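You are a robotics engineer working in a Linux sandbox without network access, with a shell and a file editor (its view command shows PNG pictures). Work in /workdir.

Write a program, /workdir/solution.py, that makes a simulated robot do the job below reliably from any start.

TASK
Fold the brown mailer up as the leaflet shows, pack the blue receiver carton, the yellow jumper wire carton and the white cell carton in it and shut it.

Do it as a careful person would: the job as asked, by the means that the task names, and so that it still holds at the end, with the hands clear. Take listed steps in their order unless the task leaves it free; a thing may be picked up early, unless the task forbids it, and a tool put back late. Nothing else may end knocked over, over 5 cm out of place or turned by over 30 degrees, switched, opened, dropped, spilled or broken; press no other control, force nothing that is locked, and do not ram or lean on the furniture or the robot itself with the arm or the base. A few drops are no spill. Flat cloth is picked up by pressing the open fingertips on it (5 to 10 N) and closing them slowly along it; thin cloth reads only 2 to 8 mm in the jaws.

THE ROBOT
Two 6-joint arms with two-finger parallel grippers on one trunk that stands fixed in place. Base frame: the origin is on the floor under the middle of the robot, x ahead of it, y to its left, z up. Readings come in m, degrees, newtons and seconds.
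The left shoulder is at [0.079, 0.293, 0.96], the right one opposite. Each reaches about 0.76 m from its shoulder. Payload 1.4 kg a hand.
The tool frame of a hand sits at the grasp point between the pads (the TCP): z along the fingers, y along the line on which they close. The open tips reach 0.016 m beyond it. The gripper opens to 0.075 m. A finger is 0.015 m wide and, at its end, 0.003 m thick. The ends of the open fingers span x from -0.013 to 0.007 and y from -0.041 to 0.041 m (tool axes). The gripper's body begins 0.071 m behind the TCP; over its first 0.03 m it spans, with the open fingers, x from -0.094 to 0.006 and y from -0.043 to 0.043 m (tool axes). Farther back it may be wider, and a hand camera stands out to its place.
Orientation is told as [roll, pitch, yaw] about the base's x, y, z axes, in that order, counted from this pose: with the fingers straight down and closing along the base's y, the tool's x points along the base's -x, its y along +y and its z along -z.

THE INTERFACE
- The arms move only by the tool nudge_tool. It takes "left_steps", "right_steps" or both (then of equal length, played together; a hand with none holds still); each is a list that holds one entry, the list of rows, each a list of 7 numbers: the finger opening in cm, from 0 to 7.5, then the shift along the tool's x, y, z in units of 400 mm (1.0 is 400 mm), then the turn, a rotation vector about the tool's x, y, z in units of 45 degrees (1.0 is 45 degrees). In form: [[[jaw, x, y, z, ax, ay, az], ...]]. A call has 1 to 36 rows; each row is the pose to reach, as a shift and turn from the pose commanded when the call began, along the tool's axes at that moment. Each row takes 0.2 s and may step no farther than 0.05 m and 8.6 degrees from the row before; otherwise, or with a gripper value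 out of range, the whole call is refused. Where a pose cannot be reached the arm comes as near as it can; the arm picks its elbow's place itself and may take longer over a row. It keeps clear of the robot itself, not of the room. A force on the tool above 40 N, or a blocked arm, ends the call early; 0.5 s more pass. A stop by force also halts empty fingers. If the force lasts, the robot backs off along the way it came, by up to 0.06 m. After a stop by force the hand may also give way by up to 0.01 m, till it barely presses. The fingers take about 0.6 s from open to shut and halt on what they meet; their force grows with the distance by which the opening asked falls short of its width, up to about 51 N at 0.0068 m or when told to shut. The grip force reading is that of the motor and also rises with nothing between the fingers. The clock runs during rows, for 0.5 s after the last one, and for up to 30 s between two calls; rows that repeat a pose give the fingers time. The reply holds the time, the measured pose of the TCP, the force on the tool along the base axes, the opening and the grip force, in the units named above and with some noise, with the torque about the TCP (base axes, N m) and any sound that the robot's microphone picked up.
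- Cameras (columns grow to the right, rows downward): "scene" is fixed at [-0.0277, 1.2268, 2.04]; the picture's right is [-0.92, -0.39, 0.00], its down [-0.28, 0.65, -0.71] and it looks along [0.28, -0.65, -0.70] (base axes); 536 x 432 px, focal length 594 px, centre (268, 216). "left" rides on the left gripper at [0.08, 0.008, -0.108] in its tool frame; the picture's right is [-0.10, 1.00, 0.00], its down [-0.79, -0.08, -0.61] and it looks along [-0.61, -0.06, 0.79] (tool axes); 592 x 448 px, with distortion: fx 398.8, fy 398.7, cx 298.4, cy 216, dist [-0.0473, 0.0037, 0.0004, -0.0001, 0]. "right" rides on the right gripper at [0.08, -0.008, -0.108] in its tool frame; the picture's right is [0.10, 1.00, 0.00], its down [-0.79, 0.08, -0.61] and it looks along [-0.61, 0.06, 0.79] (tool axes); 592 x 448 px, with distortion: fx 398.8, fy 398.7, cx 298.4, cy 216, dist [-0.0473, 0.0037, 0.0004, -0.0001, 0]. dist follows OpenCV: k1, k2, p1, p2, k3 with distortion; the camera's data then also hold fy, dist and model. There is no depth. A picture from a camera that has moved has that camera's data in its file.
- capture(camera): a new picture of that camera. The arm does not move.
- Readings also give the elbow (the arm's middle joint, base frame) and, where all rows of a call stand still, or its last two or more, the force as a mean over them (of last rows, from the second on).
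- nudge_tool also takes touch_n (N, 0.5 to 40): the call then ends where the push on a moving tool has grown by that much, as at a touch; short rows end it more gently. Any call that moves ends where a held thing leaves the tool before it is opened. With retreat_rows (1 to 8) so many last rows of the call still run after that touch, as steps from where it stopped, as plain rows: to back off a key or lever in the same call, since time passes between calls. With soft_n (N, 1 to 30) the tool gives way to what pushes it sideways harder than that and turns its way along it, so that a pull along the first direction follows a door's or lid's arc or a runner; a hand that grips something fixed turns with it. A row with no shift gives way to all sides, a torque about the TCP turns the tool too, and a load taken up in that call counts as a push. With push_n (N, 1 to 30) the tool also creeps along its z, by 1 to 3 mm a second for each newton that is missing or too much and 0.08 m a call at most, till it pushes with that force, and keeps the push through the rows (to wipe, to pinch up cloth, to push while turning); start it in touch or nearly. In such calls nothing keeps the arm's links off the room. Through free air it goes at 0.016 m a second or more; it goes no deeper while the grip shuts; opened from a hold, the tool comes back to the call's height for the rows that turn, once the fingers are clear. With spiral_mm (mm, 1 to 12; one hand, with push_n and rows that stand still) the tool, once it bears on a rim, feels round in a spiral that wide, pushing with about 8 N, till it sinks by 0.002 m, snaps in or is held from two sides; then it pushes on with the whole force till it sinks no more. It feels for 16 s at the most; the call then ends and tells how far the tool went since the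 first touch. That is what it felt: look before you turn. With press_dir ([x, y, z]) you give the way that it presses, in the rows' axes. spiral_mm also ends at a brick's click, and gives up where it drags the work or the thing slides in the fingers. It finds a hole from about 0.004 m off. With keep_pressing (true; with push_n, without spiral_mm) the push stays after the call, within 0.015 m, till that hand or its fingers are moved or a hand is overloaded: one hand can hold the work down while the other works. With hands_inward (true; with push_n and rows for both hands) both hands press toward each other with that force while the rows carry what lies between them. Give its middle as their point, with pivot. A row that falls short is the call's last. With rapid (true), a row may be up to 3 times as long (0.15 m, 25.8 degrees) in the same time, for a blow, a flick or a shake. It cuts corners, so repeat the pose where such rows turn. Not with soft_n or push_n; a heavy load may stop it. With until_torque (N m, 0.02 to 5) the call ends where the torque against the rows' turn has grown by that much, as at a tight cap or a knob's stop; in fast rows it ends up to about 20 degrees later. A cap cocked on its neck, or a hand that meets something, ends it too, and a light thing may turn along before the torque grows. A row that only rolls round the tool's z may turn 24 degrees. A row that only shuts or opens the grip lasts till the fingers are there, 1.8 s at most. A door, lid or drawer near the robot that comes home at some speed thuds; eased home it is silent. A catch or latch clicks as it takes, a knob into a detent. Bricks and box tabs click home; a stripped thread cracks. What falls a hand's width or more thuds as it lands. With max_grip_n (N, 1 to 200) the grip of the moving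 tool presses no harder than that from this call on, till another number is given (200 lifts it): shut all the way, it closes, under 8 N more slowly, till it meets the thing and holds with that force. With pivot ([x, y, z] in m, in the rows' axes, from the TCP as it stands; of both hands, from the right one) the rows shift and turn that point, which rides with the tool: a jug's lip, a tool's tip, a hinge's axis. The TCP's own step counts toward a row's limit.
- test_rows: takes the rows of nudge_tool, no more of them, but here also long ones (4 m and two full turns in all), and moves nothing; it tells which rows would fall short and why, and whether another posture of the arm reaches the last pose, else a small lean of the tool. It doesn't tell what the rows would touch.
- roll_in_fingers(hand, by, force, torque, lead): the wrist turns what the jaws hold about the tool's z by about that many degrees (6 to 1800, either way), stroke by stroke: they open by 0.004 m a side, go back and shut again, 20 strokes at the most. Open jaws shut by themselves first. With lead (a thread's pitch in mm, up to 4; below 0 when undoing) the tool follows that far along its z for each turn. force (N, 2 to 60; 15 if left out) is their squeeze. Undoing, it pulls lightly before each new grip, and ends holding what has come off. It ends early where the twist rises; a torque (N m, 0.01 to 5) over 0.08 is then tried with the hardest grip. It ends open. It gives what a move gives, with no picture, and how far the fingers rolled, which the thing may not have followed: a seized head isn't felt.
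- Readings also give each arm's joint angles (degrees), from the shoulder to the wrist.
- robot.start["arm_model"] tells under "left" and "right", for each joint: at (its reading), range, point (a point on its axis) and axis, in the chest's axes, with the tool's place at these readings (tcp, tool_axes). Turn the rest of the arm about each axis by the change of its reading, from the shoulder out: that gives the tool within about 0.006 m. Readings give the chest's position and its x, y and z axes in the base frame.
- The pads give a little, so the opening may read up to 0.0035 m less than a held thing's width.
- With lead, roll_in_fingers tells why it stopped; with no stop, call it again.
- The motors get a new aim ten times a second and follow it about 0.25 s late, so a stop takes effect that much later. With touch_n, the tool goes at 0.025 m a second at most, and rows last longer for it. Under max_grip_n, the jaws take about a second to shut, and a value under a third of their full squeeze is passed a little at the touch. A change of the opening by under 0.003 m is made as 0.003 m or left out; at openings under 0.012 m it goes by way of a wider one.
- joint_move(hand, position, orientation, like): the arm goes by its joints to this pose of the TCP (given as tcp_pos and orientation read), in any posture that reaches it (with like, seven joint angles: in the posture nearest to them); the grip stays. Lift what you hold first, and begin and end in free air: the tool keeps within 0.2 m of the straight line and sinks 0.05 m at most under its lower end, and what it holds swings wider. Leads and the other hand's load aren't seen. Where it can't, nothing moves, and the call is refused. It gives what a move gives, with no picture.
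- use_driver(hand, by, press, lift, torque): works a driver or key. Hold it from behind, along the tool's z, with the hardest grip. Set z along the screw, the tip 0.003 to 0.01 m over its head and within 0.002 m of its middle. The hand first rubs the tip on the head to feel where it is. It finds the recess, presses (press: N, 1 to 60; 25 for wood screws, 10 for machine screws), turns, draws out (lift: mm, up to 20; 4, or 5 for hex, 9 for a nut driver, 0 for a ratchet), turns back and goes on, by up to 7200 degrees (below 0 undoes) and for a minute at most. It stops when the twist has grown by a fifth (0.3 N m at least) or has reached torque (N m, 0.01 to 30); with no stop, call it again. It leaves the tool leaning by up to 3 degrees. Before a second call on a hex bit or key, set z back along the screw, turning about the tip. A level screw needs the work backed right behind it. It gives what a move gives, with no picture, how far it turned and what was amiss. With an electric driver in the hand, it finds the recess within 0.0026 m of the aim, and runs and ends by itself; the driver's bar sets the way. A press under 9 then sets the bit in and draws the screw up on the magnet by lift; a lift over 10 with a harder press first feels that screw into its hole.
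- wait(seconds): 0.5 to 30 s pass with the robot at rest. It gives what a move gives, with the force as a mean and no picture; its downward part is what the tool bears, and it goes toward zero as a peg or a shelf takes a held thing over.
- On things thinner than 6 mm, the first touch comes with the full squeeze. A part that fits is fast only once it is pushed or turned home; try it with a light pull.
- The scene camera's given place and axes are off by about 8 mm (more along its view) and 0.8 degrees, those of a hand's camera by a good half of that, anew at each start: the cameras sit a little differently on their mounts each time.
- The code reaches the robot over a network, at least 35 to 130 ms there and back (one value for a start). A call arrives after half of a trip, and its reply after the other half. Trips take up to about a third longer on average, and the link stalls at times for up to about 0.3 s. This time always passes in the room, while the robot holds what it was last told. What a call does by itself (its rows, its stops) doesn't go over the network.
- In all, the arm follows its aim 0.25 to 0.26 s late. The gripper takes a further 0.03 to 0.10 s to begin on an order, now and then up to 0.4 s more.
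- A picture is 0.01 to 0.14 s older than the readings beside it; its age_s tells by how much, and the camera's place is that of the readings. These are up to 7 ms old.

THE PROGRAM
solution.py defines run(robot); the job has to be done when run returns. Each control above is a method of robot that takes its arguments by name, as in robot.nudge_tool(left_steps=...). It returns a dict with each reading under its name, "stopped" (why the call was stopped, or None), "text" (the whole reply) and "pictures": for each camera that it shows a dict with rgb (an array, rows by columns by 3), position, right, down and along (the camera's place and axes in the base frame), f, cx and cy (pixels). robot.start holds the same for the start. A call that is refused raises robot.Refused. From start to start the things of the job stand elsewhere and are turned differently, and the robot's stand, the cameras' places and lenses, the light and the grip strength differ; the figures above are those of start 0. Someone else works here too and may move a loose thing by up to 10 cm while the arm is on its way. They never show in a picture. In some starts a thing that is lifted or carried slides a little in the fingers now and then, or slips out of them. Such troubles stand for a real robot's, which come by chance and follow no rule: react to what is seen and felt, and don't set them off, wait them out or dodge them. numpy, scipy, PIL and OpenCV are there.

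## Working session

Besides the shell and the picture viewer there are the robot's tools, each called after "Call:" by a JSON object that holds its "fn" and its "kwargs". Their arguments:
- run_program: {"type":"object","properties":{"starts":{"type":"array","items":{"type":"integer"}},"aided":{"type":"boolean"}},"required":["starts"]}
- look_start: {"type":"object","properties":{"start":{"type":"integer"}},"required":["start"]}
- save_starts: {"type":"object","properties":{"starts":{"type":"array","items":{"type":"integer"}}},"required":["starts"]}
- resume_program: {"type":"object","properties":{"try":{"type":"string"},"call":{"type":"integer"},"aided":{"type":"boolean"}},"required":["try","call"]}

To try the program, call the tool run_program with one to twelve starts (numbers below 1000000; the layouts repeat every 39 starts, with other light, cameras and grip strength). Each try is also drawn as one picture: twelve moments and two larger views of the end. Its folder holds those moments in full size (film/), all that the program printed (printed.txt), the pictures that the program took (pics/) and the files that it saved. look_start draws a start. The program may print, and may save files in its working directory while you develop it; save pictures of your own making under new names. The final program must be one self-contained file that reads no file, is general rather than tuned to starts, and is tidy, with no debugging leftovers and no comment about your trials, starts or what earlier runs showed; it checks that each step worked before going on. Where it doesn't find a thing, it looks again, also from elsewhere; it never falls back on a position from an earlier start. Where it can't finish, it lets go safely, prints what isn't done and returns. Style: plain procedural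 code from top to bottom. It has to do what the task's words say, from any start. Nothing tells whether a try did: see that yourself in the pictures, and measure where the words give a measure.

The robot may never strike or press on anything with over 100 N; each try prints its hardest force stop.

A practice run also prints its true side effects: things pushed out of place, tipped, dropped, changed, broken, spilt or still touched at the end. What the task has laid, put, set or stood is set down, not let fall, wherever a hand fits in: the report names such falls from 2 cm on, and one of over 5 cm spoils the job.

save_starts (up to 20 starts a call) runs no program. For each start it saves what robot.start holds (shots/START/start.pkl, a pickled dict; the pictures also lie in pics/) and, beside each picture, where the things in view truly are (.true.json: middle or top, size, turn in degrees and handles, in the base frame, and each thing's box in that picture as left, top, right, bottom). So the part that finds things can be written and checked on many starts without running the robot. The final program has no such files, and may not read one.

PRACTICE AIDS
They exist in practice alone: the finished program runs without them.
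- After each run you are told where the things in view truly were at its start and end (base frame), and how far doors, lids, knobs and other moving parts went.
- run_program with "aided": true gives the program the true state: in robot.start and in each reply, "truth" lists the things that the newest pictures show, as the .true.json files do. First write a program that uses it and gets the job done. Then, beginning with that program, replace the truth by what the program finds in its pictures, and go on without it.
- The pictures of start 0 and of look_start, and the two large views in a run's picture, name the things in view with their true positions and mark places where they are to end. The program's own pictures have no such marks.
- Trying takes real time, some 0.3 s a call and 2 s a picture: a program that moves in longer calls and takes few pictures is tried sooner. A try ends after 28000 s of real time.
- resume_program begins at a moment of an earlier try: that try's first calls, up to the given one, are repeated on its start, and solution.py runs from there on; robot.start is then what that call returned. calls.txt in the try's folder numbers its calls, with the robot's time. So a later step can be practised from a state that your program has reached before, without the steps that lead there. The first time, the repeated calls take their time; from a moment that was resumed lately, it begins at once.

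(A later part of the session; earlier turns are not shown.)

```bash
cd /workdir && cat dev.py shape.py build.py e.py vis.py off.py lg.sh
```

```text
# ---- development helpers (not part of the final program)
import pickle,os,sys,time as _time,traceback
np.set_printoptions(precision=4,suppress=True,linewidth=200)
_LOG=open('log.txt','a')
def log(*a): print(*a,file=_LOG,flush=True)
class Proxy:
    def __init__(s,robot,n=0): s.r=robot;s.n=n;s.start=robot.start;s.Refused=robot.Refused;s.truth={}
    def __getattr__(s,name):
        f=getattr(s.r,name)
        def call(**k):
            s.n+=1; r=f(**k)
            for t in r.get('truth') or []: s.truth[t['name']]=dict(t,n=s.n)
            x=[l for l in r['text'].split('\n') if not l.startswith(('stops so far','time_s','left_','right_','chest','taken','left joints allow','right joints allow'))]
            if (x or r.get('stopped')) and name!='test_rows': log('  !',s.n,r.get('stopped') or '',' / '.join(x)[:300])
            return r
        return call
def checkpoint(name):
    n=world['robot'].n
    pickle.dump((n,dict({k:v for k,v in world.items() if k!='robot'},_truth=world['robot'].truth),arms),open(f'ck_{name}.pkl','wb')); log('CK',name,n)
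def restore(robot,run,name):
    import glob
    runs=run if isinstance(run,(list,tuple)) else [run]
    cands=[pickle.load(open(f,'rb')) for r in runs for f in glob.glob(f'/workdir/runs/{r if isinstance(r,str) else "%03d"%r}*/ck_{name}.pkl') if os.path.dirname(f)!=os.getcwd()]
    def far(c): return abs(c[1]['reply']['time_s']-robot.start['time_s'])*0.01+sum(np.abs(np.array(c[1]['reply'][h+'_joint angles'])-robot.start[h+'_joint angles']).sum() for h in HANDS)
    n,w,a=min(cands,key=far); log('restored',n,round(far((n,w,a)),2))
    world.update(w);arms.update(a);world['robot']=Proxy(robot,n);world['robot'].truth=world.pop('_truth',{});[world.setdefault(k,v) for k,v in dict(carrying=None,holder=None,rolled=[]).items()]
    for v in arms.values(): v['force']=np.r_[v['force'],np.zeros(6-len(v['force']))]
_SN=[0]
def snap(tag,*cams):
    out=[]
    for c in cams or ('scene',):
        v=take(c);_SN[0]+=1;out.append(v)
        cv2.imwrite(f's{_SN[0]:03d}_{tag}_{c[0]}.png',v['rgb'][:,:,::-1])
    log(tag,angles()); return out
def angles():
    T=world['robot'].truth; n=world['robot'].n
    s=' '.join(''.join(w[0] for w in k.split()[2:])+('d' if k.endswith('lid') else '')+('g' if k.endswith('wing') else '')+'=%.0f'%t['now'] for k,t in sorted(T.items()) if 'now' in t and t['n']>n-4 and abs(t['now'])>0.6)
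    m=T.get('brown mailer')
    return s+(f" | {m['centre']} {m['yaw']} t{m['tilt']}" if m else '')
def where(hand,B=None):
    p=true_pose(hand); g=arms[hand]['goal']
    if B is not None: p=np.linalg.inv(B)@p; g=np.linalg.inv(B)@g
    return f"{hand[0]} at {np.round(p[:3,3]*1000,1)} goal {np.round(g[:3,3]*1000,1)} dq {np.round(np.degrees(inverse(hand,arms[hand]['sent'],arms[hand]['q'])[0]-read_joints(hand)),1)} F {world['reply'][hand+'_contact_force']}"
def test(paths):
    to_tcp=frame(origin=-TIP);steps={}
    for hand,poses in paths.items():
        back=np.linalg.inv(arms[hand]['sent']@to_tcp);rows=[]
        for pose in poses:
            q=inverse(hand,pose,arms[hand]['q'])[0]; step=back@forward(hand,q-arms[hand]['offset'])@to_tcp
            rows.append(np.r_[100*arms[hand]['jaw'],step[:3,3]/0.4,turn_of(step[:3,:3])/np.radians(45)].tolist())
        steps[hand+'_steps']=[rows]
    return world['robot'].test_rows(**steps)['text']
def low(hand,pose,jaw): return (place(pose,grippts(hand,jaw))[:,2].min()-TABLE)*1000
_move=move
def move(paths,speed=0.15,jaw=None,rest=0,**o):
    for hand,poses in paths.items():
        j=jaw.get(hand) if isinstance(jaw,dict) else jaw; j=arms[hand]['jaw'] if j is None else j
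        for k,p in enumerate(poses):
            p=p[0] if isinstance(p,tuple) else p
            z=low(hand,p,max(j,arms[hand]['jaw']) if k==0 else j)
            if z<-2.5: log(f'  ?? {hand} stop {k} is {z:.0f} mm under the table')
    _move(paths,speed,jaw,rest,**o)
    c=clearance(read_joints('left')+arms['left']['offset'],arms['left']['jaw'],read_joints('right')+arms['right']['offset'],arms['right']['jaw'])
    d=clearance(*[v for h in HANDS for v in (inverse(h,arms[h]['sent'],arms[h]['q'])[0],arms[h]['jaw'])])
    if c[0]<0.015 or d[0]<0.025: log(f'  ?? arms {c[0]*1000:.0f} mm apart {c[1]} {c[2]}; commanded {d[0]*1000:.0f} {d[1]} {d[2]}')
def mark(tag,hand=None,cams=None):
    if hand: log('   ',where(hand,bench_of()))
    snap(tag,*(cams or ('scene',)))
def raw_box():
    T=world['robot'].truth; m=T['brown mailer']; yaw=np.radians(m['yaw']); P=[(0,0)];Q=[m['centre'][:2]]
    for k,p in (('front wall',(0,-0.054)),('back wall',(0,0.054)),('left outer wall',(-0.0909,0)),('right outer wall',(0.0909,0))):
        t=T.get('brown mailer '+k)
        if t and t['n']==m['n']: P.append(p);Q.append(t['pivot'][:2])
    P=np.array(P);Q=np.array(Q)
    f=least_squares(lambda v:np.r_[((P@turn(Z*v[2])[:2,:2].T+v[:2])-Q).ravel()/0.0003,(v[2]-yaw)/0.005],np.r_[Q[0],yaw]).x
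    return flat_frame(*f)
def true_box(): return world['corr']@raw_box()
NAMES={'front':'front wall','back':'back wall','lid':'lid','tuck':'tuck flap'}
for _s,_w in (('+','right'),('-','left')):
    NAMES.update({'front ear'+_s:_w+' front ear','back ear'+_s:_w+' back ear','wing'+_s:_w+' lid wing','outer'+_s:_w+' outer wall','top'+_s:_w+' wall top','inner'+_s:_w+' inner wall'})
def true_angles():
    T=world['robot'].truth; return {k:T['brown mailer '+v]['now'] for k,v in NAMES.items() if 'brown mailer '+v in T}
def keep(tag,views,**more):
    _SN[0]+=1; n=world['robot'].n
    for v in views: cv2.imwrite(f"s{_SN[0]:03d}_{tag}_{v['name'][0]}.png",v['rgb'][:,:,::-1])
    pickle.dump(dict(tag=tag,views=views,world={k:v for k,v in world.items() if k not in('robot','views','reply')},arms=arms,box=true_box(),angles=true_angles(),
        cartons={c:true_carton(c) for c in CARTONS if any(k.startswith(c) for k in world['robot'].truth)},truth=world['robot'].truth,n=n,**more),open(f'k{_SN[0]:03d}.pkl','wb'))
def look(hand,*names):
    views=[take(hand),take('scene')]; keep('look',views,names=names)
    d=np.linalg.inv(world['box'])@true_box(); world['box']=true_box(); world['angles']=true_angles()
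    log('look',hand[0],names,angles(),'moved',np.round(d[:2,3]*1000),round(np.degrees(heading(d)),1))
def look_flat(): keep('flat',[take('left')]); look('right')
def look_carton(name,move_there=True):
    if move_there:
        p=world['cartons'][name][:3,3]
        travel_round("right", carton_view(p),0.075,rest=2)
    keep('carton',[take('right'),take('scene')],name=name)
    d=np.linalg.inv(world['cartons'][name])@true_carton(name); world['cartons'][name]=true_carton(name); log('carton',name,world['cartons'][name][:2,3],'moved',np.round(d[:2,3]*1000),round(np.degrees(heading(d))))
def carton_view(point):
    for pitch in (10,0,-10,20,-20,-30,30):
        for yaw in (0,30,-30,60):
            pose=looking_pose('right',point,0.26,bearing('right',point)+yaw,pitch)
            if pose[2,3]>TABLE+0.06 and fits('right',pose) and room_for(pose,0.075)>0.02: return pose
    raise Unfinished('no view')
def find_cartons():
    for p in ((0.3,-0.12),(0.45,-0.12),(0.62,-0.1)):
        travel('right',carton_view(np.r_[p,TABLE]),0.075,rest=2); keep('search',[take('right'),take('scene')])
    world['cartons']={n:true_carton(n) for n in CARTONS}
def stages(robot,run=None,after=None,last='shut'):
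    if run: restore(robot,run,after)
    else: set_up(Proxy(robot))
    try:
        for s in STAGES[STAGES.index(after)+1 if after else 0:STAGES.index(last)+1]:
            globals()['stage_'+s](); checkpoint(s)
    except Exception: log(traceback.format_exc()[-900:]); snap('fail','scene','left','right')
def guarded(f):
    def run(robot):
        try: f(robot)
        except Exception: log(traceback.format_exc()[-600:]); snap('fail','scene','left','right')
    return run
TRACE=[0]
def trace(hand,force,lag):
    if not TRACE[0]: return
    take('scene'); take(hand); a=true_angles(); B=np.linalg.inv(bench_of()); log(' '.join(f'{k}={a[k]:.0f}' for k in TRACE[0]),f'    f={force:.1f} lag={lag*1000:.1f}',np.round((B@true_pose(hand))[:3,3]*1000),np.round((B@arms[hand]['goal'])[:3,3]*1000))
def true_carton(name):
    t=[v for k,v in world['robot'].truth.items() if k.startswith(name)][0]
    return world['corr']@flat_frame(*t['centre'][:2],np.radians(t['yaw']+90))
def cartons():
    take('scene')
    B=np.linalg.inv(bench_of(true_box()))
    for n in CARTONS:
        t=[v for k,v in world['robot'].truth.items() if k.startswith(n)][0]; c=B@true_carton(n)
        log('   ',n,np.round(c[:2,3]*1000),round(np.degrees(heading(c))),t['centre'][2],t['tilt'],'age',world['robot'].n-t['n'])
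def fine(tag):
    take('scene'); a=true_angles(); log(tag,' '.join(f'{k}={v:.1f}' for k,v in a.items() if abs(v)>3 and k[:3] in ('top','inn','bac') and 'ear' not in k),'w',[world['reply'][h+'_grip_width'] for h in HANDS],'clicks',world['clicks'])
def found_box():
    take('scene'); old=world.get('corr'); world['corr']=world['box']@np.linalg.inv(raw_box())
    if old is not None:
        d=np.linalg.inv(old@raw_box())@world['box']; log('recal moved',np.round(d[:2,3]*1000,1),round(np.degrees(heading(d)),2))
        world['cartons']={n:world['corr']@np.linalg.inv(old)@p for n,p in world['cartons'].items()}
# offline shape model of the arms (needs the library's names)
from scipy.spatial import cKDTree
PROF=np.array([(0,-5,2),(13,-16,4),(25,-27,6),(35,-36,9.5),(50,-50,16),(60,-63,21),(66,-78,24),(71,-94,26),(88,-94,26)])/1000
def boxpts(lo,hi,s=0.008):
    g=[np.linspace(a,b,max(2,int(np.ceil((b-a)/s))+1)) for a,b in zip(lo,hi)]
    P=np.stack(np.meshgrid(*g,indexing='ij'),-1).reshape(-1,3)
    return P[((P==lo)|(P==hi)).any(1)]
def cylpts(c,axis,r,a,b,s=0.01):
    axis=unit(axis);u=unit(np.cross(axis,X if abs(axis[0])<0.9 else Y));v=np.cross(axis,u);out=[]
    for t in np.linspace(a,b,max(2,int(abs(b-a)/s)+1)):
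        for rr in ([r] if a<t<b else np.linspace(r,0.003,3)):
            w=np.linspace(0,2*np.pi,max(4,int(2*np.pi*rr/s)),endpoint=False); out.append(c+t*axis+rr*(np.outer(np.cos(w),u)+np.outer(np.sin(w),v)))
    return np.vstack(out)
def fingerpts(s=0.004):
    out=[]
    for h in np.arange(0,0.0881,s):
        xb=np.interp(h,PROF[:,0],PROF[:,1]);t=np.interp(h,PROF[:,0],PROF[:,2])
        for x in np.linspace(xb,0.0065,int((0.0065-xb)/(s*1.5))+2):
            for y in (np.linspace(0,t,int(t/s)+2) if x in(xb,0.0065) else (0,t)): out.append((x,y,-h))
    return np.array(out)
FP=fingerpts()
BODY=np.vstack([boxpts((-0.094,-0.043,-0.107),(0.008,0.043,-0.083)),cylpts(np.array([-0.044,0,0]),Z,0.029,-0.205,-0.107),boxpts((-0.092,-0.015,-0.13),(-0.072,0.015,-0.107))])
def campts(hand): 
    y=-0.008*SIDE[hand]; return np.vstack([boxpts((-0.016,y-0.004,-0.143),(0.08,y+0.004,-0.135)),boxpts((0.072,y-0.014,-0.152),(0.104,y+0.014,-0.12))])
def grippts(hand,jaw,parts=False):
    d={'f-':(FP+(0,jaw/2,0))*(1,-1,1),'f+':FP+(0,jaw/2,0),'body':BODY,'cam':campts(hand)}
    return d if parts else np.vstack(list(d.values()))
def chain(hand,q):
    arm=arms[hand];axes,origin=np.eye(3),np.zeros(3);P=[];L=[]
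    for i in range(6):
        p,l=arm['point'][i],arm['axis'][i];P.append(axes@p+origin);L.append(axes@l)
        axes=axes@turn(l*(q[i]-arm['at'][i]));origin=P[-1]-axes@p
    return np.array(P),np.array(L),frame(axes,origin)@arm['home']
def armpts(hand,q,jaw):
    P,L,T=chain(hand,q); d={k:place(T,v) for k,v in grippts(hand,jaw,True).items()}
    w5=place(T,(-0.044,0,-0.185))
    d['m5']=cylpts(w5,P[4]-w5,0.033,0.03,0.10); d['m4']=cylpts(P[3],L[3],0.032,-0.036,0.036)
    up=np.cross(L[2],unit(P[3]-P[2]))
    d['fore']=cylpts(P[3],P[2]-P[3],0.034,0.0,np.linalg.norm(P[3]-P[2]),0.015)
    d['upper']=cylpts(P[1],P[2]-P[1],0.036,0.0,np.linalg.norm(P[2]-P[1])+0.03,0.02)
    return d
def clearance(ql,jl,qr,jr):
    A=armpts('left',ql,jl);Bq=armpts('right',qr,jr)
    la=np.concatenate([[k]*len(v) for k,v in A.items()]);lb=np.concatenate([[k]*len(v) for k,v in Bq.items()])
    d,i=cKDTree(np.vstack(list(Bq.values()))).query(np.vstack(list(A.values())),distance_upper_bound=0.12);k=d.argmin()
    return (d[k],la[k],lb[i[k]]) if d[k]<1 else (0.12,'','')
def ik(hand,pose):
    b=np.radians(bearing(hand,pose[:3,3])); best=None
    for q6 in (0,1.5,-1.5):
        q,m=inverse(hand,pose,np.array([b,0.6,1.6,0.9,1.57,q6]))
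        if m<1e-4: return q
    return None
def panel_dist(P,box,angles):
    out={}
    for name,T in panel_poses(box,angles).items():
        if name is None: continue
        L=(P-T[:3,3])@T[:3,:3]; C=PANELS[name][3]; a=C; b=np.roll(C,-1,0); d=b-a
        t=np.clip(((L[:,None,:2]-a)*d).sum(-1)/((d*d).sum(-1)+1e-12),0,1); e=np.linalg.norm(L[:,None,:2]-a-t[...,None]*d,axis=-1).min(1)
        cross=((a[:,1]>L[:,None,1])!=(b[:,1]>L[:,None,1]))&(L[:,None,0]<a[:,0]+(L[:,None,1]-a[:,1])*d[:,0]/(d[:,1]+1e-12))
        e=np.where(cross.sum(1)%2==1,0,e); h=np.abs(L[:,2]-0.0015)-0.0015
        D=np.where(e>0,np.hypot(e,np.maximum(h,0)),h); out[name]=(D.min(),D.argmin())
    return out
def near(hand,pose,jaw,box,angles,within=0.012,other=None):
    q=ik(hand,pose)
    if q is None: return 'UNREACHABLE'
    d=armpts(hand,q,jaw); d.pop('upper'); P=np.vstack(list(d.values())); lab=np.concatenate([[k]*len(v) for k,v in d.items()]); Lp=place(np.linalg.inv(pose),P)
    s=' '.join(f"{n}:{v*1000:.0f}({lab[i]}{-Lp[i,2]*1000:.0f})" for n,(v,i) in panel_dist(P,box,angles).items() if v<within)
    if P[:,2].min()<TABLE+within: s+=f' table:{(P[:,2].min()-TABLE)*1000:.0f}({lab[P[:,2].argmin()]})'
    lo=P[P[:,2]<0.9]
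    if len(lo) and lo[:,0].min()<0.19: s+=f' shelf x={lo[:,0].min():.3f}'
    m=np.degrees(np.minimum(q-arms[hand]['range'][:,0],arms[hand]['range'][:,1]-q))
    if m.min()<12: s+=f' J{m.argmin()+1} margin {m.min():.0f}'
    if other is not None:
        oh='left' if hand=='right' else 'right'; qo=ik(oh,other)
        c=clearance(q,jaw,qo,0) if hand=='left' else clearance(qo,0,q,jaw)
        if c[0]<0.05: s+=f' ARMS {c[0]*1000:.0f} {c[1]}/{c[2]}'
    return s
import sys,glob
def lib(): return '\n\n'.join(open(f).read() for f in sorted(glob.glob('/workdir/src/*.py')))
if __name__=='__main__':
    files=sys.argv[1:] or ['shape.py','dev.py','e.py']
    open('/workdir/solution.py','w').write(lib()+''.join('\n\n'+open('/workdir/'+f).read() for f in files))
def run(robot): stages(robot)
from off import *
import glob,time,sys
def log(*a): pass
def load(f):
    k=pickle.load(open(f,'rb')); world.clear(); world.update(k['world']); arms.update(k['arms']); k['f']=f; return k
def looks(pat='090_*',tags=('look',)):
    for f in sorted(glob.glob(f'/workdir/runs/{pat}/k*.pkl')):
        k=load(f)
        if k['tag'] in tags: yield k
def draw(view,box,angles,col=(0,255,0),im=None):
    im=view['rgb'][:,:,::-1].copy() if im is None else im
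    for u,v in project(view,visible_marks(view,stacked_poses(box,angles))[2]): cv2.circle(im,(int(round(u)),int(round(v))),1,col,-1)
    return im
def sheet(ims,cols=3,scale=1.0):
    h=max(i.shape[0] for i in ims); w=max(i.shape[1] for i in ims); rows=-(-len(ims)//cols); S=np.zeros((rows*h,cols*w,3),np.uint8)
    for n,i in enumerate(ims): S[n//cols*h:n//cols*h+i.shape[0],n%cols*w:n%cols*w+i.shape[1]]=i
    cv2.imwrite('/workdir/v/a.png',cv2.resize(S,None,fx=scale,fy=scale,interpolation=cv2.INTER_AREA))
def err(box,k):
    d=np.linalg.inv(k['box'])@box; return np.r_[d[:2,3]*1000,np.degrees(heading(d))]
import build,types
exec(build.lib())
from truth import truth,start
np.set_printoptions(precision=2,suppress=True,linewidth=200)
def begin(s):
    d=start(s); world.clear(); arms.clear(); set_up(types.SimpleNamespace(start=d)); return {n:view_of(n,d['pictures'][n]) for n in d['pictures']}
import pickle,re
exec(open('/workdir/shape.py').read())
def ck(run,name):
    import glob
    n,w,a=pickle.load(open(glob.glob(f'/workdir/runs/{run if isinstance(run,str) else "%03d_*"%run}/ck_{name}.pkl')[0],'rb')); world.update(w); arms.update(a)
def marg(hand,P):
    q=solve(hand,P,0)
    if q is None: return '  -  '
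    m=np.degrees(np.minimum(q-arms[hand]['range'][:,0],arms[hand]['range'][:,1]-q)); return '%2.0f J%d'%(m.min(),m.argmin()+1)
BOXED={'front':89,'back':89}
for s in '+-': BOXED.update({'front ear'+s:90,'back ear'+s:90,'outer'+s:90,'top'+s:80,'inner'+s:100})
#!/bin/bash
# lg.sh [run prefix] : compact logs of all tries of a run (default: newest)
r=${1:-$(ls /workdir/runs | tail -1 | cut -c1-3)}
for d in /workdir/runs/${r}*; do echo "== $(basename $d)"
sed -E 's/ +/ /g; /^ [lr] at/d; s/ rbe=(89|90)//; s/ rfe=(89|90)//; s/ lbe=(89|90)//; s/ lfe=(89|90)//; s/ row=90//; s/ low=90//; s/; the commanded pose.*//; /^ File|^ [a-z_]+\(|^ raise|^Trace|^$|^way/d' $d/log.txt | grep -Ev "${V:-^XXX}" | grep -E "${G:-.}" | cut -c1-${W:-170} | tail -${N:-200}; tail -5 $d/printed.txt; done
```

```bash
cd /workdir && cat src/d_fold.py src/e_sides.py
```

```text
# ----------------------------------------------------------------- folding
# A bench frame stands on the table under the mailer with x ahead. Points on it are told as
# (ahead, outward, up), outward being the side of the hand concerned.

OTHER = {"left": "right", "right": "left"}
SIGN = {"left": "-", "right": "+"}


def bench_of(box=None):
    box = world["box"] if box is None else box
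    quarters = np.round(heading(box) / (np.pi / 2))
    return box @ frame(turn(-Z * quarters * np.pi / 2))


def mirror(hand):
    return np.diag([1.0, -SIDE[hand], 1.0])


def hand_at(hand, bench, point, lean=0.0, pitch=0.0, yaw=0.0, touch=(0, 0, 0)):
    """The pose that puts a point of the hand at a point of the bench, the wrist leaning outward."""
    axes = spin(X, -lean) @ spin(Z, yaw) @ spin(Y, pitch) @ DOWN
    flip = mirror(hand)
    return bench @ frame(flip @ axes @ flip, flip @ (np.asarray(point, float) - axes @ touch))


def push(hand, bench, inward=0.0, down=0.0):
    return bench[:3, :3] @ mirror(hand) @ (0, -inward, -down)


def backed_off(pose, distance):
    return pose @ frame(origin=(0, 0, -distance))


def room_for(pose, jaw):
    """How far the hand's hull in this pose stays from the mailer."""
    corners = hand_corners(jaw)
    points = place(pose, (corners[:, None] * 2 + corners).reshape(-1, 3) / 3)
    poses, rooms = panel_poses(world["box"], world["angles"]), []
    for name, (_, _, _, outline) in PANELS.items():
        local = place(np.linalg.inv(poses[name]), points)
        rooms.append(np.linalg.norm(local - np.clip(local, (*outline.min(0), 0), (*outline.max(0), BOARD)), axis=1).min())
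    return min(rooms)


def travel_round(hand, pose, jaw=None, rest=0):
    """Takes a hand to a pose, by a detour where the mailer stands in its way."""
    begin, opening = arms[hand]["goal"], arms[hand]["jaw"] if jaw is None else jaw
    x, y = world["box"][:2, 3]
    side = np.clip(y - SIDE[hand] * 0.23, -0.2, 0.4)
    near, far = (tool((x + ahead, side, TABLE + 0.13), 10 * SIDE[hand], pitch) for ahead, pitch in ((-0.07, -15), (0.13, -30)))
    over = [shifted(stop, max(0, TABLE + 0.27 - stop[2, 3]) * Z) for stop in (begin, pose)]
    enough, ways = min(0.025, room_for(pose, 0.075) - 0.002, room_for(begin, opening) - 0.002), []
    for stops in ([], [near], [far], [near, far], [far, near], over):
        if all(fits(hand, stop, 1) for stop in stops):
            q, path = arms[hand]["q"], []
            for stop in stops + [pose]:
                path += joint_path(hand, q, stop)
                q = solve(hand, stop, 0.5)
            ways.append((min(room_for(step, opening) for step in path), path))
            if ways[-1][0] > enough:
                break
    log("way", hand, np.array([way[0] for way in ways])) if len(ways) > 1 else 0
    go(hand, *max(ways, key=lambda way: way[0])[1], speed=0.22, jaw=jaw, rest=rest)


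def stand_by(*hands):
    """Takes hands to their sides of the mailer, from where their cameras see it."""
    for hand in hands:
        pose = hand_at(hand, flat_frame(*world["place"], 0), (-0.08, 0.2, 0.19), 12, -17, -45)
        if gap(arms[hand]["goal"], pose)[0] > 1e-4:
            travel_round(hand, pose, None if hand == "right" and world["carrying"] else 0.075, rest=2)


def withdraw():
    """Takes both hands off the work, the way their fingers point."""
    for hand in HANDS:
        synchronise(hand)
        pose, width = arms[hand]["goal"], world["reply"][hand + "_grip_width"]
        if pose[2, 3] < TABLE + 0.17 or room_for(pose, width) < 0.03:
            with suppress(Hindered):
                if not (hand == "right" and world["carrying"]):
                    go(hand, pose, jaw=min(0.075, width + 0.025 * (width > 0.001)), rest=2)
                go(hand, backed_off(shifted(pose, 0.01 * Z), 0.07), speed=0.08)
    world["holder"] = None


def angle_of(panel):
    return world["angles"].get(panel, 0.0)


def work(hand, step, panels, least=0, done=None):
    """Does a step and looks at the panels that it moves, until the first of them is folded far enough."""
    done = done or (lambda: angle_of(panels[0]) >= least)
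    for _ in range(3):
        if done():
            return
        try:
            step(hand)
            stand_by(hand)
        except Hindered as trouble:
            log("HINDERED", step.__name__, trouble)
            withdraw()
            stand_by(*HANDS)
        look(hand, *panels)
        if not done(): log("AGAIN", step.__name__)
    if not done():
        raise Unfinished(f"the mailer's panel '{panels[0]}' doesn't stay folded")


def on_arc(hinge, radius, angle, ahead=0.0, proud=0.004):
    """A point just outside a panel that turns up about a crease which runs ahead."""
    cos, sin = np.cos(np.radians(angle)), np.sin(np.radians(angle))
    return ahead, hinge + radius * cos + proud * sin, BOARD / 2 + radius * sin - proud * cos


def hold_down(hand, bench, point, lean, pitch, high=0.08):
    """Presses the shut fingers on the card and leaves them there."""
    def at(height):
        return hand_at(hand, bench, (*point, height), lean, pitch)

    travel(hand, at(high), 0.0, rest=2)
    go(hand, at(0.015), rest=1)
    go(hand, at(0.005), (at(0.004), -16 * Z), speed=0.04, rest=2)


def let_go(hand, high=0.08):
    pose = arms[hand]["goal"]
    go(hand, pose, shifted(pose, 0.02 * Z), speed=0.05)
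    go(hand, shifted(pose, high * Z))


def get_under(hand, bench, edge, jaw, squeeze):
    """Lifts a panel's cut edge by friction, then tips the outer finger under it."""
    first = np.degrees(np.arcsin(0.006 / jaw))

    def at(out, up, lean=first, pitch=0.0, yaw=-8.0):
        return hand_at(hand, bench, (0, edge + out, up), lean, pitch, yaw, (-0.005, jaw / 2, 0))

    travel(hand, at(0.010, 0.06), jaw, rest=2)
    go(hand, at(0.010, 0.01), rest=2)
    settle(hand)
    go(hand, at(0.008, 0.001), (at(0.006, 0), push(hand, bench, 0, 4)), speed=0.03, rest=1)
    force = push(hand, bench, squeeze, 0)
    go(hand, (at(0, 0), push(hand, bench, 4, 4)), (at(0, 0), push(hand, bench, 7, 4)), (at(0, 0), force), speed=0.03, rest=1)
    go(hand, (at(-0.001, 0.018), force), speed=0.03, rest=1)
    go(hand, (at(-0.001, 0.018, first, -30), force), (at(-0.001, 0.018, 20, -30, 0), force),
       (at(-0.001, 0.018, 40, -30, 0), 0.7 * force), at(-0.014, 0.016, 50, -15, 0), speed=0.03, rest=1)


def across(hand, bench, angle):
    """The way in which a panel with a crease that runs ahead is pushed at this angle."""
    return push(hand, bench, np.sin(np.radians(angle)), -np.cos(np.radians(angle)))


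def swing(hand, stages, force=2.0, limit=9.0):
    """Follows a panel through stages (pose, way to push, opening), with as much force as it takes to keep up."""
    for pose, along, jaw in stages:
        for _ in range(4):
            go(hand, (pose, force * along), speed=0.06, jaw=jaw, rest=1)
            lag = (pose - true_pose(hand))[:3, 3] @ along
            trace(hand, force, lag)
            levers = forward(hand, arms[hand]["q"], True)[1][:3].T @ along
            before, force = force, np.clip(force + 0.7 * lag / np.sum(levers ** 2 / STIFFNESS), 0, limit)
            if lag < 0.007 or before == limit:
                break
    return force


# ----------------------------------------------------- front and back walls
# The blank is first turned until its lid points to the left.

PRESS_SPOTS = np.array([(x * side, y, 0) for side in (1, -1)
                        for x, y in ((0.11, -0.083), (0.125, 0), (0.11, 0.083), (0.105, 0.175), (0.19, 0))])
BLANK_MIDDLE = np.array([0.0, 0.05, 0.0])


def turning_path(blank, count=25):
    """Poses that turn the blank about its own middle while they take it to the work place."""
    angle = heading(blank) - 2 * np.pi * (heading(blank) > np.radians(150))
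    begin, end = place(blank, BLANK_MIDDLE)[:2], world["place"] + BLANK_MIDDLE[:2]
    return [flat_frame(*(begin + share * (end - begin)), angle * (1 - share)) @ frame(origin=-BLANK_MIDDLE)
            for share in np.linspace(0, 1, count)]


def pressing_pose(hand, blank, spot, height):
    point = place(blank, spot)
    pitch = np.interp(point[0], (0.28, 0.34, 0.5, 0.6), (5, -12, -15, -35))
    return hand_at(hand, flat_frame(*point[:2], 0), (0, 0, height), 20, pitch)


def stroke(path, press=9.0):
    """Slides the flat blank along a path under the shut fingers of both hands."""
    stages = path[0], path[len(path) // 2], path[-1]
    points = np.array([place(blank, PRESS_SPOTS) for blank in stages])
    usable = {hand: [i for i, spot in enumerate(PRESS_SPOTS) if points[:, i, 0].min() > world["near"] + 0.02
                     and all(fits(hand, pressing_pose(hand, blank, spot, 0.003)) for blank in stages)] for hand in HANDS}
    pairs = [(np.clip(points[:, i, 1] - points[:, j, 1], 0, 0.24).min() - 0.3 * np.abs(points[:, (i, j), 0] - 0.42).max(), i, j)
             for i in usable["left"] for j in usable["right"] if (points[:, i, 1] - points[:, j, 1]).min() > 0.14]
    if not pairs:
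        return False
    spots = dict(zip(HANDS, PRESS_SPOTS[list(max(pairs)[1:])]))
    log("stroke", spots)

    def at(hand, blank, height=0.003):
        return pressing_pose(hand, blank, spots[hand], height)

    def drag(hand, a, b):
        step = (at(hand, b) - at(hand, a))[:3, 3]
        return at(hand, b), press * (0.6 * step / (np.linalg.norm(step) + 1e-4) - Z)

    for hand in HANDS:
        travel(hand, at(hand, path[0], 0.07), 0.0)
    move({hand: [at(hand, path[0], 0.015)] for hand in HANDS}, rest=1)
    move({hand: [at(hand, path[0], 0.004), (at(hand, path[0]), -press * Z)] for hand in HANDS}, 0.04, rest=2)
    move({hand: [drag(hand, a, b) for a, b in zip(path, path[1:])] for hand in HANDS}, 0.3, rest=2)
    move({hand: [(at(hand, path[-1]), -2 * Z), at(hand, path[-1], 0.02), at(hand, path[-1], 0.07)] for hand in HANDS}, 0.08)
    world["box"] = path[-1]
    return True


def turn_blank():
    """One stroke toward the work place, as long a one as the hands can make."""
    first = turning_path(world["box"])
    turns = max(1, np.ceil(abs(wrap(heading(first[1]) - heading(first[0]))) * 24 / np.radians(48)))
    for count in (turns, turns + 1, 2 * turns + 1):
        if stroke(turning_path(world["box"], int(16 * count + 1))[:17]):
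            break
    else:
        raise Unfinished("the hands can't slide the mailer to the work place")
    stand_by(*HANDS)
    look_flat()


def blank_in_place():
    return np.linalg.norm(world["box"][:2, 3] - world["place"]) < 0.018 and abs(heading(world["box"])) < np.radians(9)


def wall_stage(hand, bench, angle, ahead, leans):
    """The shut fingers on the outside of the front or back wall."""
    pose = hand_at(hand, bench, on_arc(0.054, 0.05, angle, ahead), np.clip(115 - angle, *leans), -10)
    return pose, across(hand, bench, angle), 0.0


def place_blank():
    """Makes room for the folding and brings the flat blank to the work place."""
    for _ in range(9):
        if blank_in_place():
            return
        try:
            clear_cartons()
            turn_blank()
        except Hindered as trouble:
            log("HINDERED place", trouble)
            withdraw()
            stand_by(*HANDS)
            look_flat()
    raise Unfinished("the blank can't be slid to the work place")


def raise_back_wall(hand):
    """Swings lid and back wall up by the tuck's edge, then folds the wall well past upright and holds it there."""
    def edge(angle, out=0.0):
        return hand_at(hand, bench, on_arc(0.054, 0.213 + out, angle, 0, 0.0015), 48, -15, 0, (0, 0.0375, 0))

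    def stage(angle):
        return wall_stage(hand, bench, angle, 0, (25, 65))

    if angle_of("back") < 6:
        place_blank()
    bench, begin = bench_of(), max(5.0, angle_of("back") - 6)
    hold_down("right", bench, (0, 0.035), 52, -10)
    if angle_of("back") < 6:
        get_under(hand, bench, 0.2815, 0.075, 5.5)
    else:
        travel(hand, edge(begin, 0.05))
    go(hand, *[edge(angle) for angle in np.linspace(begin, 115, 12)], speed=0.1, rest=3)
    mark("raised", hand)
    go(hand, *[edge(angle) for angle in np.linspace(115, 44, 6)], edge(44, 0.04), speed=0.1)
    go(hand, hand_at(hand, bench, (0, 0.26, 0.09), 55, -12), jaw=0.0, rest=3)
    go(hand, backed_off(stage(42)[0], 0.1), stage(42)[0], speed=0.1)
    swing(hand, [stage(angle) for angle in (55, 70, 85, 100, 112, 124, 134, 142, 148, 152)], 1, 9)
    mark("over", hand)
    for _ in range(4):
        world["robot"].wait(seconds=30)
    go(hand, *[stage(angle)[0] for angle in np.linspace(135, 66, 8)], backed_off(stage(66)[0], 0.08), speed=0.08)
    world["angles"]["back"] = 80.0
    let_go("right", 0.05)
    go(hand, hand_at(hand, bench, (-0.02, 0.22, 0.12), 30, -10))
    stand_by("right")


def raise_front_wall(hand):
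    """Tips the blank by its lid to get the fingers under the front wall, and folds that like the back wall."""
    def lid(angle, radius=0.195):
        return hand_at("left", bench, on_arc(0.054, radius, angle, 0, -0.004), 0, -10)

    def stage(angle):
        return wall_stage(hand, bench, angle, 0.04, (55, 62))

    def low(out, up):
        return hand_at(hand, bench, (0.04, out, up), 62, -10)

    bench = bench_of()
    travel(hand, low(0.15, 0.06), 0.0)
    travel_round("left", hand_at("left", bench, (0, 0.17, 0.27), 10, -20), 0.0)
    go("left", lid(96, 0.26), lid(96))
    go("left", *[lid(angle) for angle in np.linspace(96, 52, 10)], speed=0.08, rest=2)
    mark("tipped", "left")
    go(hand, low(0.13, 0.012), low(0.102, 0.005), rest=1)
    settle(hand)
    go("left", *[lid(angle) for angle in np.linspace(52, 100, 10)], speed=0.08, rest=2)
    hold_down("left", bench, (-0.025, 0.012), 2, -26)
    swing(hand, [stage(angle) for angle in np.arange(15, 146, 10)], 4)
    mark("over", hand)
    world["robot"].wait(seconds=25)
    go(hand, *[stage(angle)[0] for angle in np.linspace(140, 66, 8)], backed_off(stage(66)[0], 0.05), speed=0.06)
    world["angles"]["front"] = 83.0
    stand_by(hand)
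    let_go("left", 0.11)
# --------------------------------------------------------------- the sides
# Here the lid points ahead.

HOLDS = {"right": ((0.435, 0.155, 0.066), (0.44, 0.15, 0.044)), "left": ((0.42, 0.10, 0.044), (0.44, 0.15, 0.044))}
ROLLED = {"front ear": 89.5, "back ear": 89.5, "outer": 89.6, "top": 84.0, "inner": 96.0}


def way_on(hand, bench, direction):
    return bench[:3, :3] @ mirror(hand) @ direction


def beside(hand, jaw=0.0):
    travel(hand, hand_at(hand, bench_of(), (0, 0.22, 0.12), 45, -15), jaw)


def pinch(hand, pose, force=200):
    """Shuts the jaws and tells how thick the thing between them is."""
    move({hand: [pose]}, jaw=0.0, rest=5, max_grip_n=force)
    return world["reply"][hand + "_grip_width"]


def flap_stage(hand, bench, hinge, end, angle, radius, height, lean, pitch):
    """The shut fingers on the outside of a flap whose crease stands upright at the far (+1) or near (-1) end."""
    cos, sin = np.cos(np.radians(angle)), np.sin(np.radians(angle))
    proud = 0.0035 + 0.005 * abs(cos)
    point = end * (0.054 - radius * sin + proud * cos), hinge + radius * cos + proud * sin, height
    return hand_at(hand, bench, point, lean, pitch), way_on(hand, bench, (-end * cos, -sin, 0)), 0.0


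def fold_flap(hand, stage, approach, top, hold=20):
    """Folds a flap well past square and holds it there, so that it springs back to about square."""
    go(hand, *approach, jaw=0.0, speed=0.12, rest=1)
    settle(hand)
    go(hand, stage(-10)[0], speed=0.08)
    swing(hand, [stage(angle) for angle in np.linspace(5, top, 12)], 1.5, 6)
    mark("flap", hand)
    world["robot"].wait(seconds=hold)
    go(hand, *[stage(angle)[0] for angle in np.linspace(top - 10, 62, 6)], backed_off(stage(62)[0], 0.07), speed=0.08)


def fold_back_ear(hand):
    """Folds the back ear in from the side, under the wing."""
    def stage(angle):
        height = np.interp(angle, (0, 80), (0.02, 0.03))
        give = 0.001 if world["rolled"] else np.interp(angle, (-10, 25, 70, 120), (0.006, 0.003, 0.004, 0.009))
        return flap_stage(hand, shifted(bench, give * bench[:3, 0]), 0.0873, 1, angle,
                          np.interp(angle, (-35, -10), (0.045, 0.037)), height,
                          np.interp(angle, (0, 90), (60, 52)), np.interp(angle, (0, 50, 130), (-5, -15, -40)))

    bench = held_for(hand)
    beside(hand)
    fold_flap(hand, stage, [backed_off(stage(-35)[0], 0.07), stage(-35)[0]], 149 if world["rolled"] else 168)
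    world["angles"]["back ear" + SIGN[hand]] = 92.0


def fold_front_ear(hand):
    def stage(angle):
        return flap_stage(hand, bench, 0.0873, -1, angle, 0.037, 0.036, 28, np.interp(angle, (-20, 20, 90, 140), (-22, -27, -20, -12)))

    bench = held_for(hand)
    travel(hand, hand_at(hand, bench, (-0.05, 0.17, 0.12), 30, -25), 0.0)
    fold_flap(hand, stage, [shifted(stage(-20)[0], 0.045 * Z), stage(-20)[0]], 147)
    world["angles"]["front ear" + SIGN[hand]] = 90.0


def right_back_wall(hand):
    """Pushes the back wall upright from behind, under the wing."""
    def at(ahead, out=0.072):
        return hand_at(hand, bench, (ahead, out, 0.034), 66, 3, 0, (0.0065, 0, 0))

    bench = held_for(hand)
    beside(hand)
    go(hand, hand_at(hand, bench, (0.02, 0.19, 0.09), 50, -10), at(0.085, 0.16), at(0.085), jaw=0.0)
    go(hand, at(0.062), (at(0.055), way_on(hand, bench, (-2, 0, 0))), speed=0.03, rest=2)
    mark("upright", hand)
    go(hand, at(0.07), at(0.075, 0.10), speed=0.03)
    go(hand, at(0.075, 0.16), hand_at(hand, bench, (0.02, 0.20, 0.09), 30, -5))
    world["angles"]["back"] = 87.0


def roll_stage(hand, bench, outer, rolled, lean, jaw=None, outside=None):
    """The inner fingertip on the inner wall, which has rolled so far on the outer wall."""
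    def toward(angle):
        return np.array([np.cos(np.radians(angle)), np.sin(np.radians(angle))])

    total = outer + rolled
    radius = np.interp(rolled, (100, 150), (0.042, 0.054))
    out, up = (np.array([0.0909, 0.0015]) + 0.063 * toward(outer) + 0.0067 * toward(outer + min(rolled, 90))
               + radius * toward(total) + 0.0025 * toward(total - 90))
    jaw = outside - out - 0.001 if jaw is None else jaw
    ahead, pitch = (np.interp(total, (60, 150), ends) for ends in ((0, 0.02), (-25, -44)))
    pose = hand_at(hand, bench, (ahead, out, up), lean, pitch, 0, (0.004, -jaw / 2 - 0.001, 0))
    return pose, across(hand, bench, min(total, 185)), jaw


def palm_press(hand, bench, force, lean=0.0):
    """The pose astride a rolled wall in which the palm bears on its top, and the wrench for that."""
    pose = hand_at(hand, bench, (0.023, 0.087, 0.011), lean, -44)
    return pose, np.r_[-force * Z, np.cross(pose[:3, :3] @ (0.006, 0, -0.085), -force * Z)]


def lift_side(hand):
    """Swings a side wall up by its cut edge."""
    def lifted(angle, out=0.0):
        return hand_at(hand, bench, on_arc(0.0909, 0.116 + out, angle, 0, 0.0015), 48, -20, 0, (0, 0.02, 0))

    bench, begin = held_for(hand), angle_of("outer" + SIGN[hand])
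    if begin < 10:
        get_under(hand, bench, 0.2203, 0.04, 7)
    else:
        travel(hand, lifted(10, 0.05), 0.04)
    go(hand, *[(lifted(a), across(hand, bench, a)) for a in np.linspace(10, 88, 12)], speed=0.08, rest=2)
    go(hand, *[lifted(a) for a in np.linspace(88, 35, 6)], lifted(35, 0.04), speed=0.1)
    world["angles"]["outer" + SIGN[hand]] = 60.0


def roll_side(hand):
    """Rolls the inner wall down over the ears and pinches the two walls together."""
    def stage(*values):
        return roll_stage(hand, bench, *values)

    bench = held_for(hand)
    first = stage(30, 0, 55, 0)[0]
    travel(hand, shifted(backed_off(first, 0.06), 0.02 * Z), 0.0)
    go(hand, backed_off(first, 0.04), rest=1)
    go(hand, first, speed=0.08)
    force = swing(hand, [stage(45, 0, 55, 0), stage(60, 0, 48, 0), stage(75, 0, 40, 0), stage(90, 0, 35, 0),
                         stage(90, 15, 30, 0.015), stage(90, 30, 25, 0.02), stage(90, 45, 20, 0.03),
                         stage(90, 60, 15, 0.045), stage(90, 75, 8, 0.06)], 1, 6)
    mark("r75", hand)
    swing(hand, [stage(90, rolled, 0, None, outside) for rolled, outside in
                 ((90, 0.108), (105, 0.108), (120, 0.104), (135, 0.097), (150, 0.095), (155, 0.095))], force, 8)
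    mark("r155", hand)
    astride = palm_press(hand, bench, 0)[0]
    for jaw in (0.027, 0.02, 0.013):
        go(hand, (shifted(astride, way_on(hand, bench, (0, 0.004 - jaw / 2, 0))), -2 * Z), jaw=jaw, rest=2)
    fine("j13")
    pinch(hand, astride)
    aside = (true_pose(hand) - astride)[:3, 3] @ bench[:3, 1]
    world["box"] = shifted(world["box"], aside * bench[:3, 1])
    go(hand, palm_press(hand, bench_of(), 5), rest=1)
    fine("pinched")


def latch(hand):
    """Rolls a side wall and presses it down with the palm till its tabs click into their slots."""
    clicks = world["clicks"]
    roll_side(hand)
    checkpoint("astride" + SIGN[hand])
    free_front()
    bench = bench_of()
    for lean, press, squeeze in ((-5, 20, 10), (-7, 23, 14), (-2, 23, 5), (-5, 23, 8)):
        pinch(hand, palm_press(hand, bench, 0))
        fine("hard")
        go(hand, palm_press(hand, bench, press, lean), rest=2)
        fine("palm")
        pinch(hand, palm_press(hand, bench, press, lean), squeeze)
        fine("eased")
        if world["clicks"] > clicks:
            pinch(hand, palm_press(hand, bench, 18), 20)
            fine("home")
            world["rolled"].append(hand)
            world["angles"].update({name + SIGN[hand]: angle for name, angle in ROLLED.items()}, front=89.0, back=89.0)
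            break
    astride = palm_press(hand, bench, 0)[0]
    go(hand, astride, rest=1)
    go(hand, shifted(astride, 0.005 * Z), jaw=0.03, rest=3)
    go(hand, backed_off(shifted(astride, 0.03 * Z), 0.05), hand_at(hand, bench, (-0.06, 0.13, 0.13), 5, -30), speed=0.12)


def grip_front(hand, out):
    """Pinches the front wall, so far to the hand's side."""
    def at(rise):
        wall = world["box"] @ frame(spin(Z, 90)) @ frame(spin(Y, -2), (-0.054, 0, 0))
        return hand_at(hand, wall, (0, out + 0.4 * rise, 0.038 + rise), 0, -40, -90)

    travel(hand, at(0.075), 0.036)
    go(hand, at(0), speed=0.1, rest=1)
    settle(hand)
    world["holder"] = hand
    if not 0.0012 < pinch(hand, at(0), 30) < 0.006:
        raise Hindered("the front wall isn't between the fingers")


def hold_front(hand, x, y, out=0.044):
    """Takes the mailer by its front wall to a place, with its lid ahead, and holds it down there."""
    box, target = world["box"], flat_frame(x, y, -np.pi / 2)
    grip_front(hand, out)
    grip = np.linalg.inv(box) @ arms[hand]["goal"]
    shares = np.linspace(0, 1, 3 + int(gap(box, target)[1] / 10))
    path = [frame(blend(box, target, share)[:3, :3], blend(box, target, share ** 2)[:3, 3]) for share in shares]
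    go(hand, *[shifted(stop @ grip, 0.004 * Z) for stop in path], speed=0.06, rest=1)
    settle(hand)
    go(hand, target @ grip, (target @ grip, -8 * Z), speed=0.03, rest=2)
    world.update(box=target, place=np.array([x, y]))


def free_front():
    hand, world["holder"] = world["holder"], None
    if hand:
        pose = arms[hand]["goal"]
        go(hand, pose, rest=1)
        go(hand, pose, jaw=0.036, rest=2)
        go(hand, backed_off(shifted(pose, 0.03 * Z), 0.07), speed=0.12)
        stand_by(hand)


def stands_at(x, y, within, degrees):
    distance, angle = gap(world["box"], flat_frame(x, y, -np.pi / 2))
    return distance < within and angle < degrees


def held_for(hand):
    """Has the other hand hold the mailer where this hand's work is within reach; gives the bench frame."""
    x, y, out = HOLDS[hand][len(world["rolled"]) == 2]
    for _ in range(4):
        if world["holder"] == OTHER[hand] and stands_at(x, y, 0.02, 7):
            return bench_of()
        if world["holder"]:
            free_front()
            look(hand)
        if gap(world["box"], flat_frame(x, y, -np.pi / 2))[1] > 30:
            travel_round("right", park_pose("right"))
            hold_front("left", x, y, 0.01)
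            free_front()
            look("left")
        hold_front(OTHER[hand], x, y, out)
        stand_by(hand)
        look(hand)
    raise Hindered("the mailer can't be brought to the work place")


def fold_side(hand):
    sign = SIGN[hand]
    work(hand, fold_back_ear, ("back ear" + sign, "back"), 68)
    work(hand, fold_front_ear, ("front ear" + sign, "back ear" + sign, "back"), 68)
    checkpoint("ears" + sign)
    work(hand, right_back_wall, ("back",), 84)
    work(hand, lift_side, ("outer" + sign,), 35)
    checkpoint("lifted" + sign)
    work(hand, latch, ("inner" + sign, "top" + sign, "outer" + sign), done=lambda: hand in world["rolled"])
```

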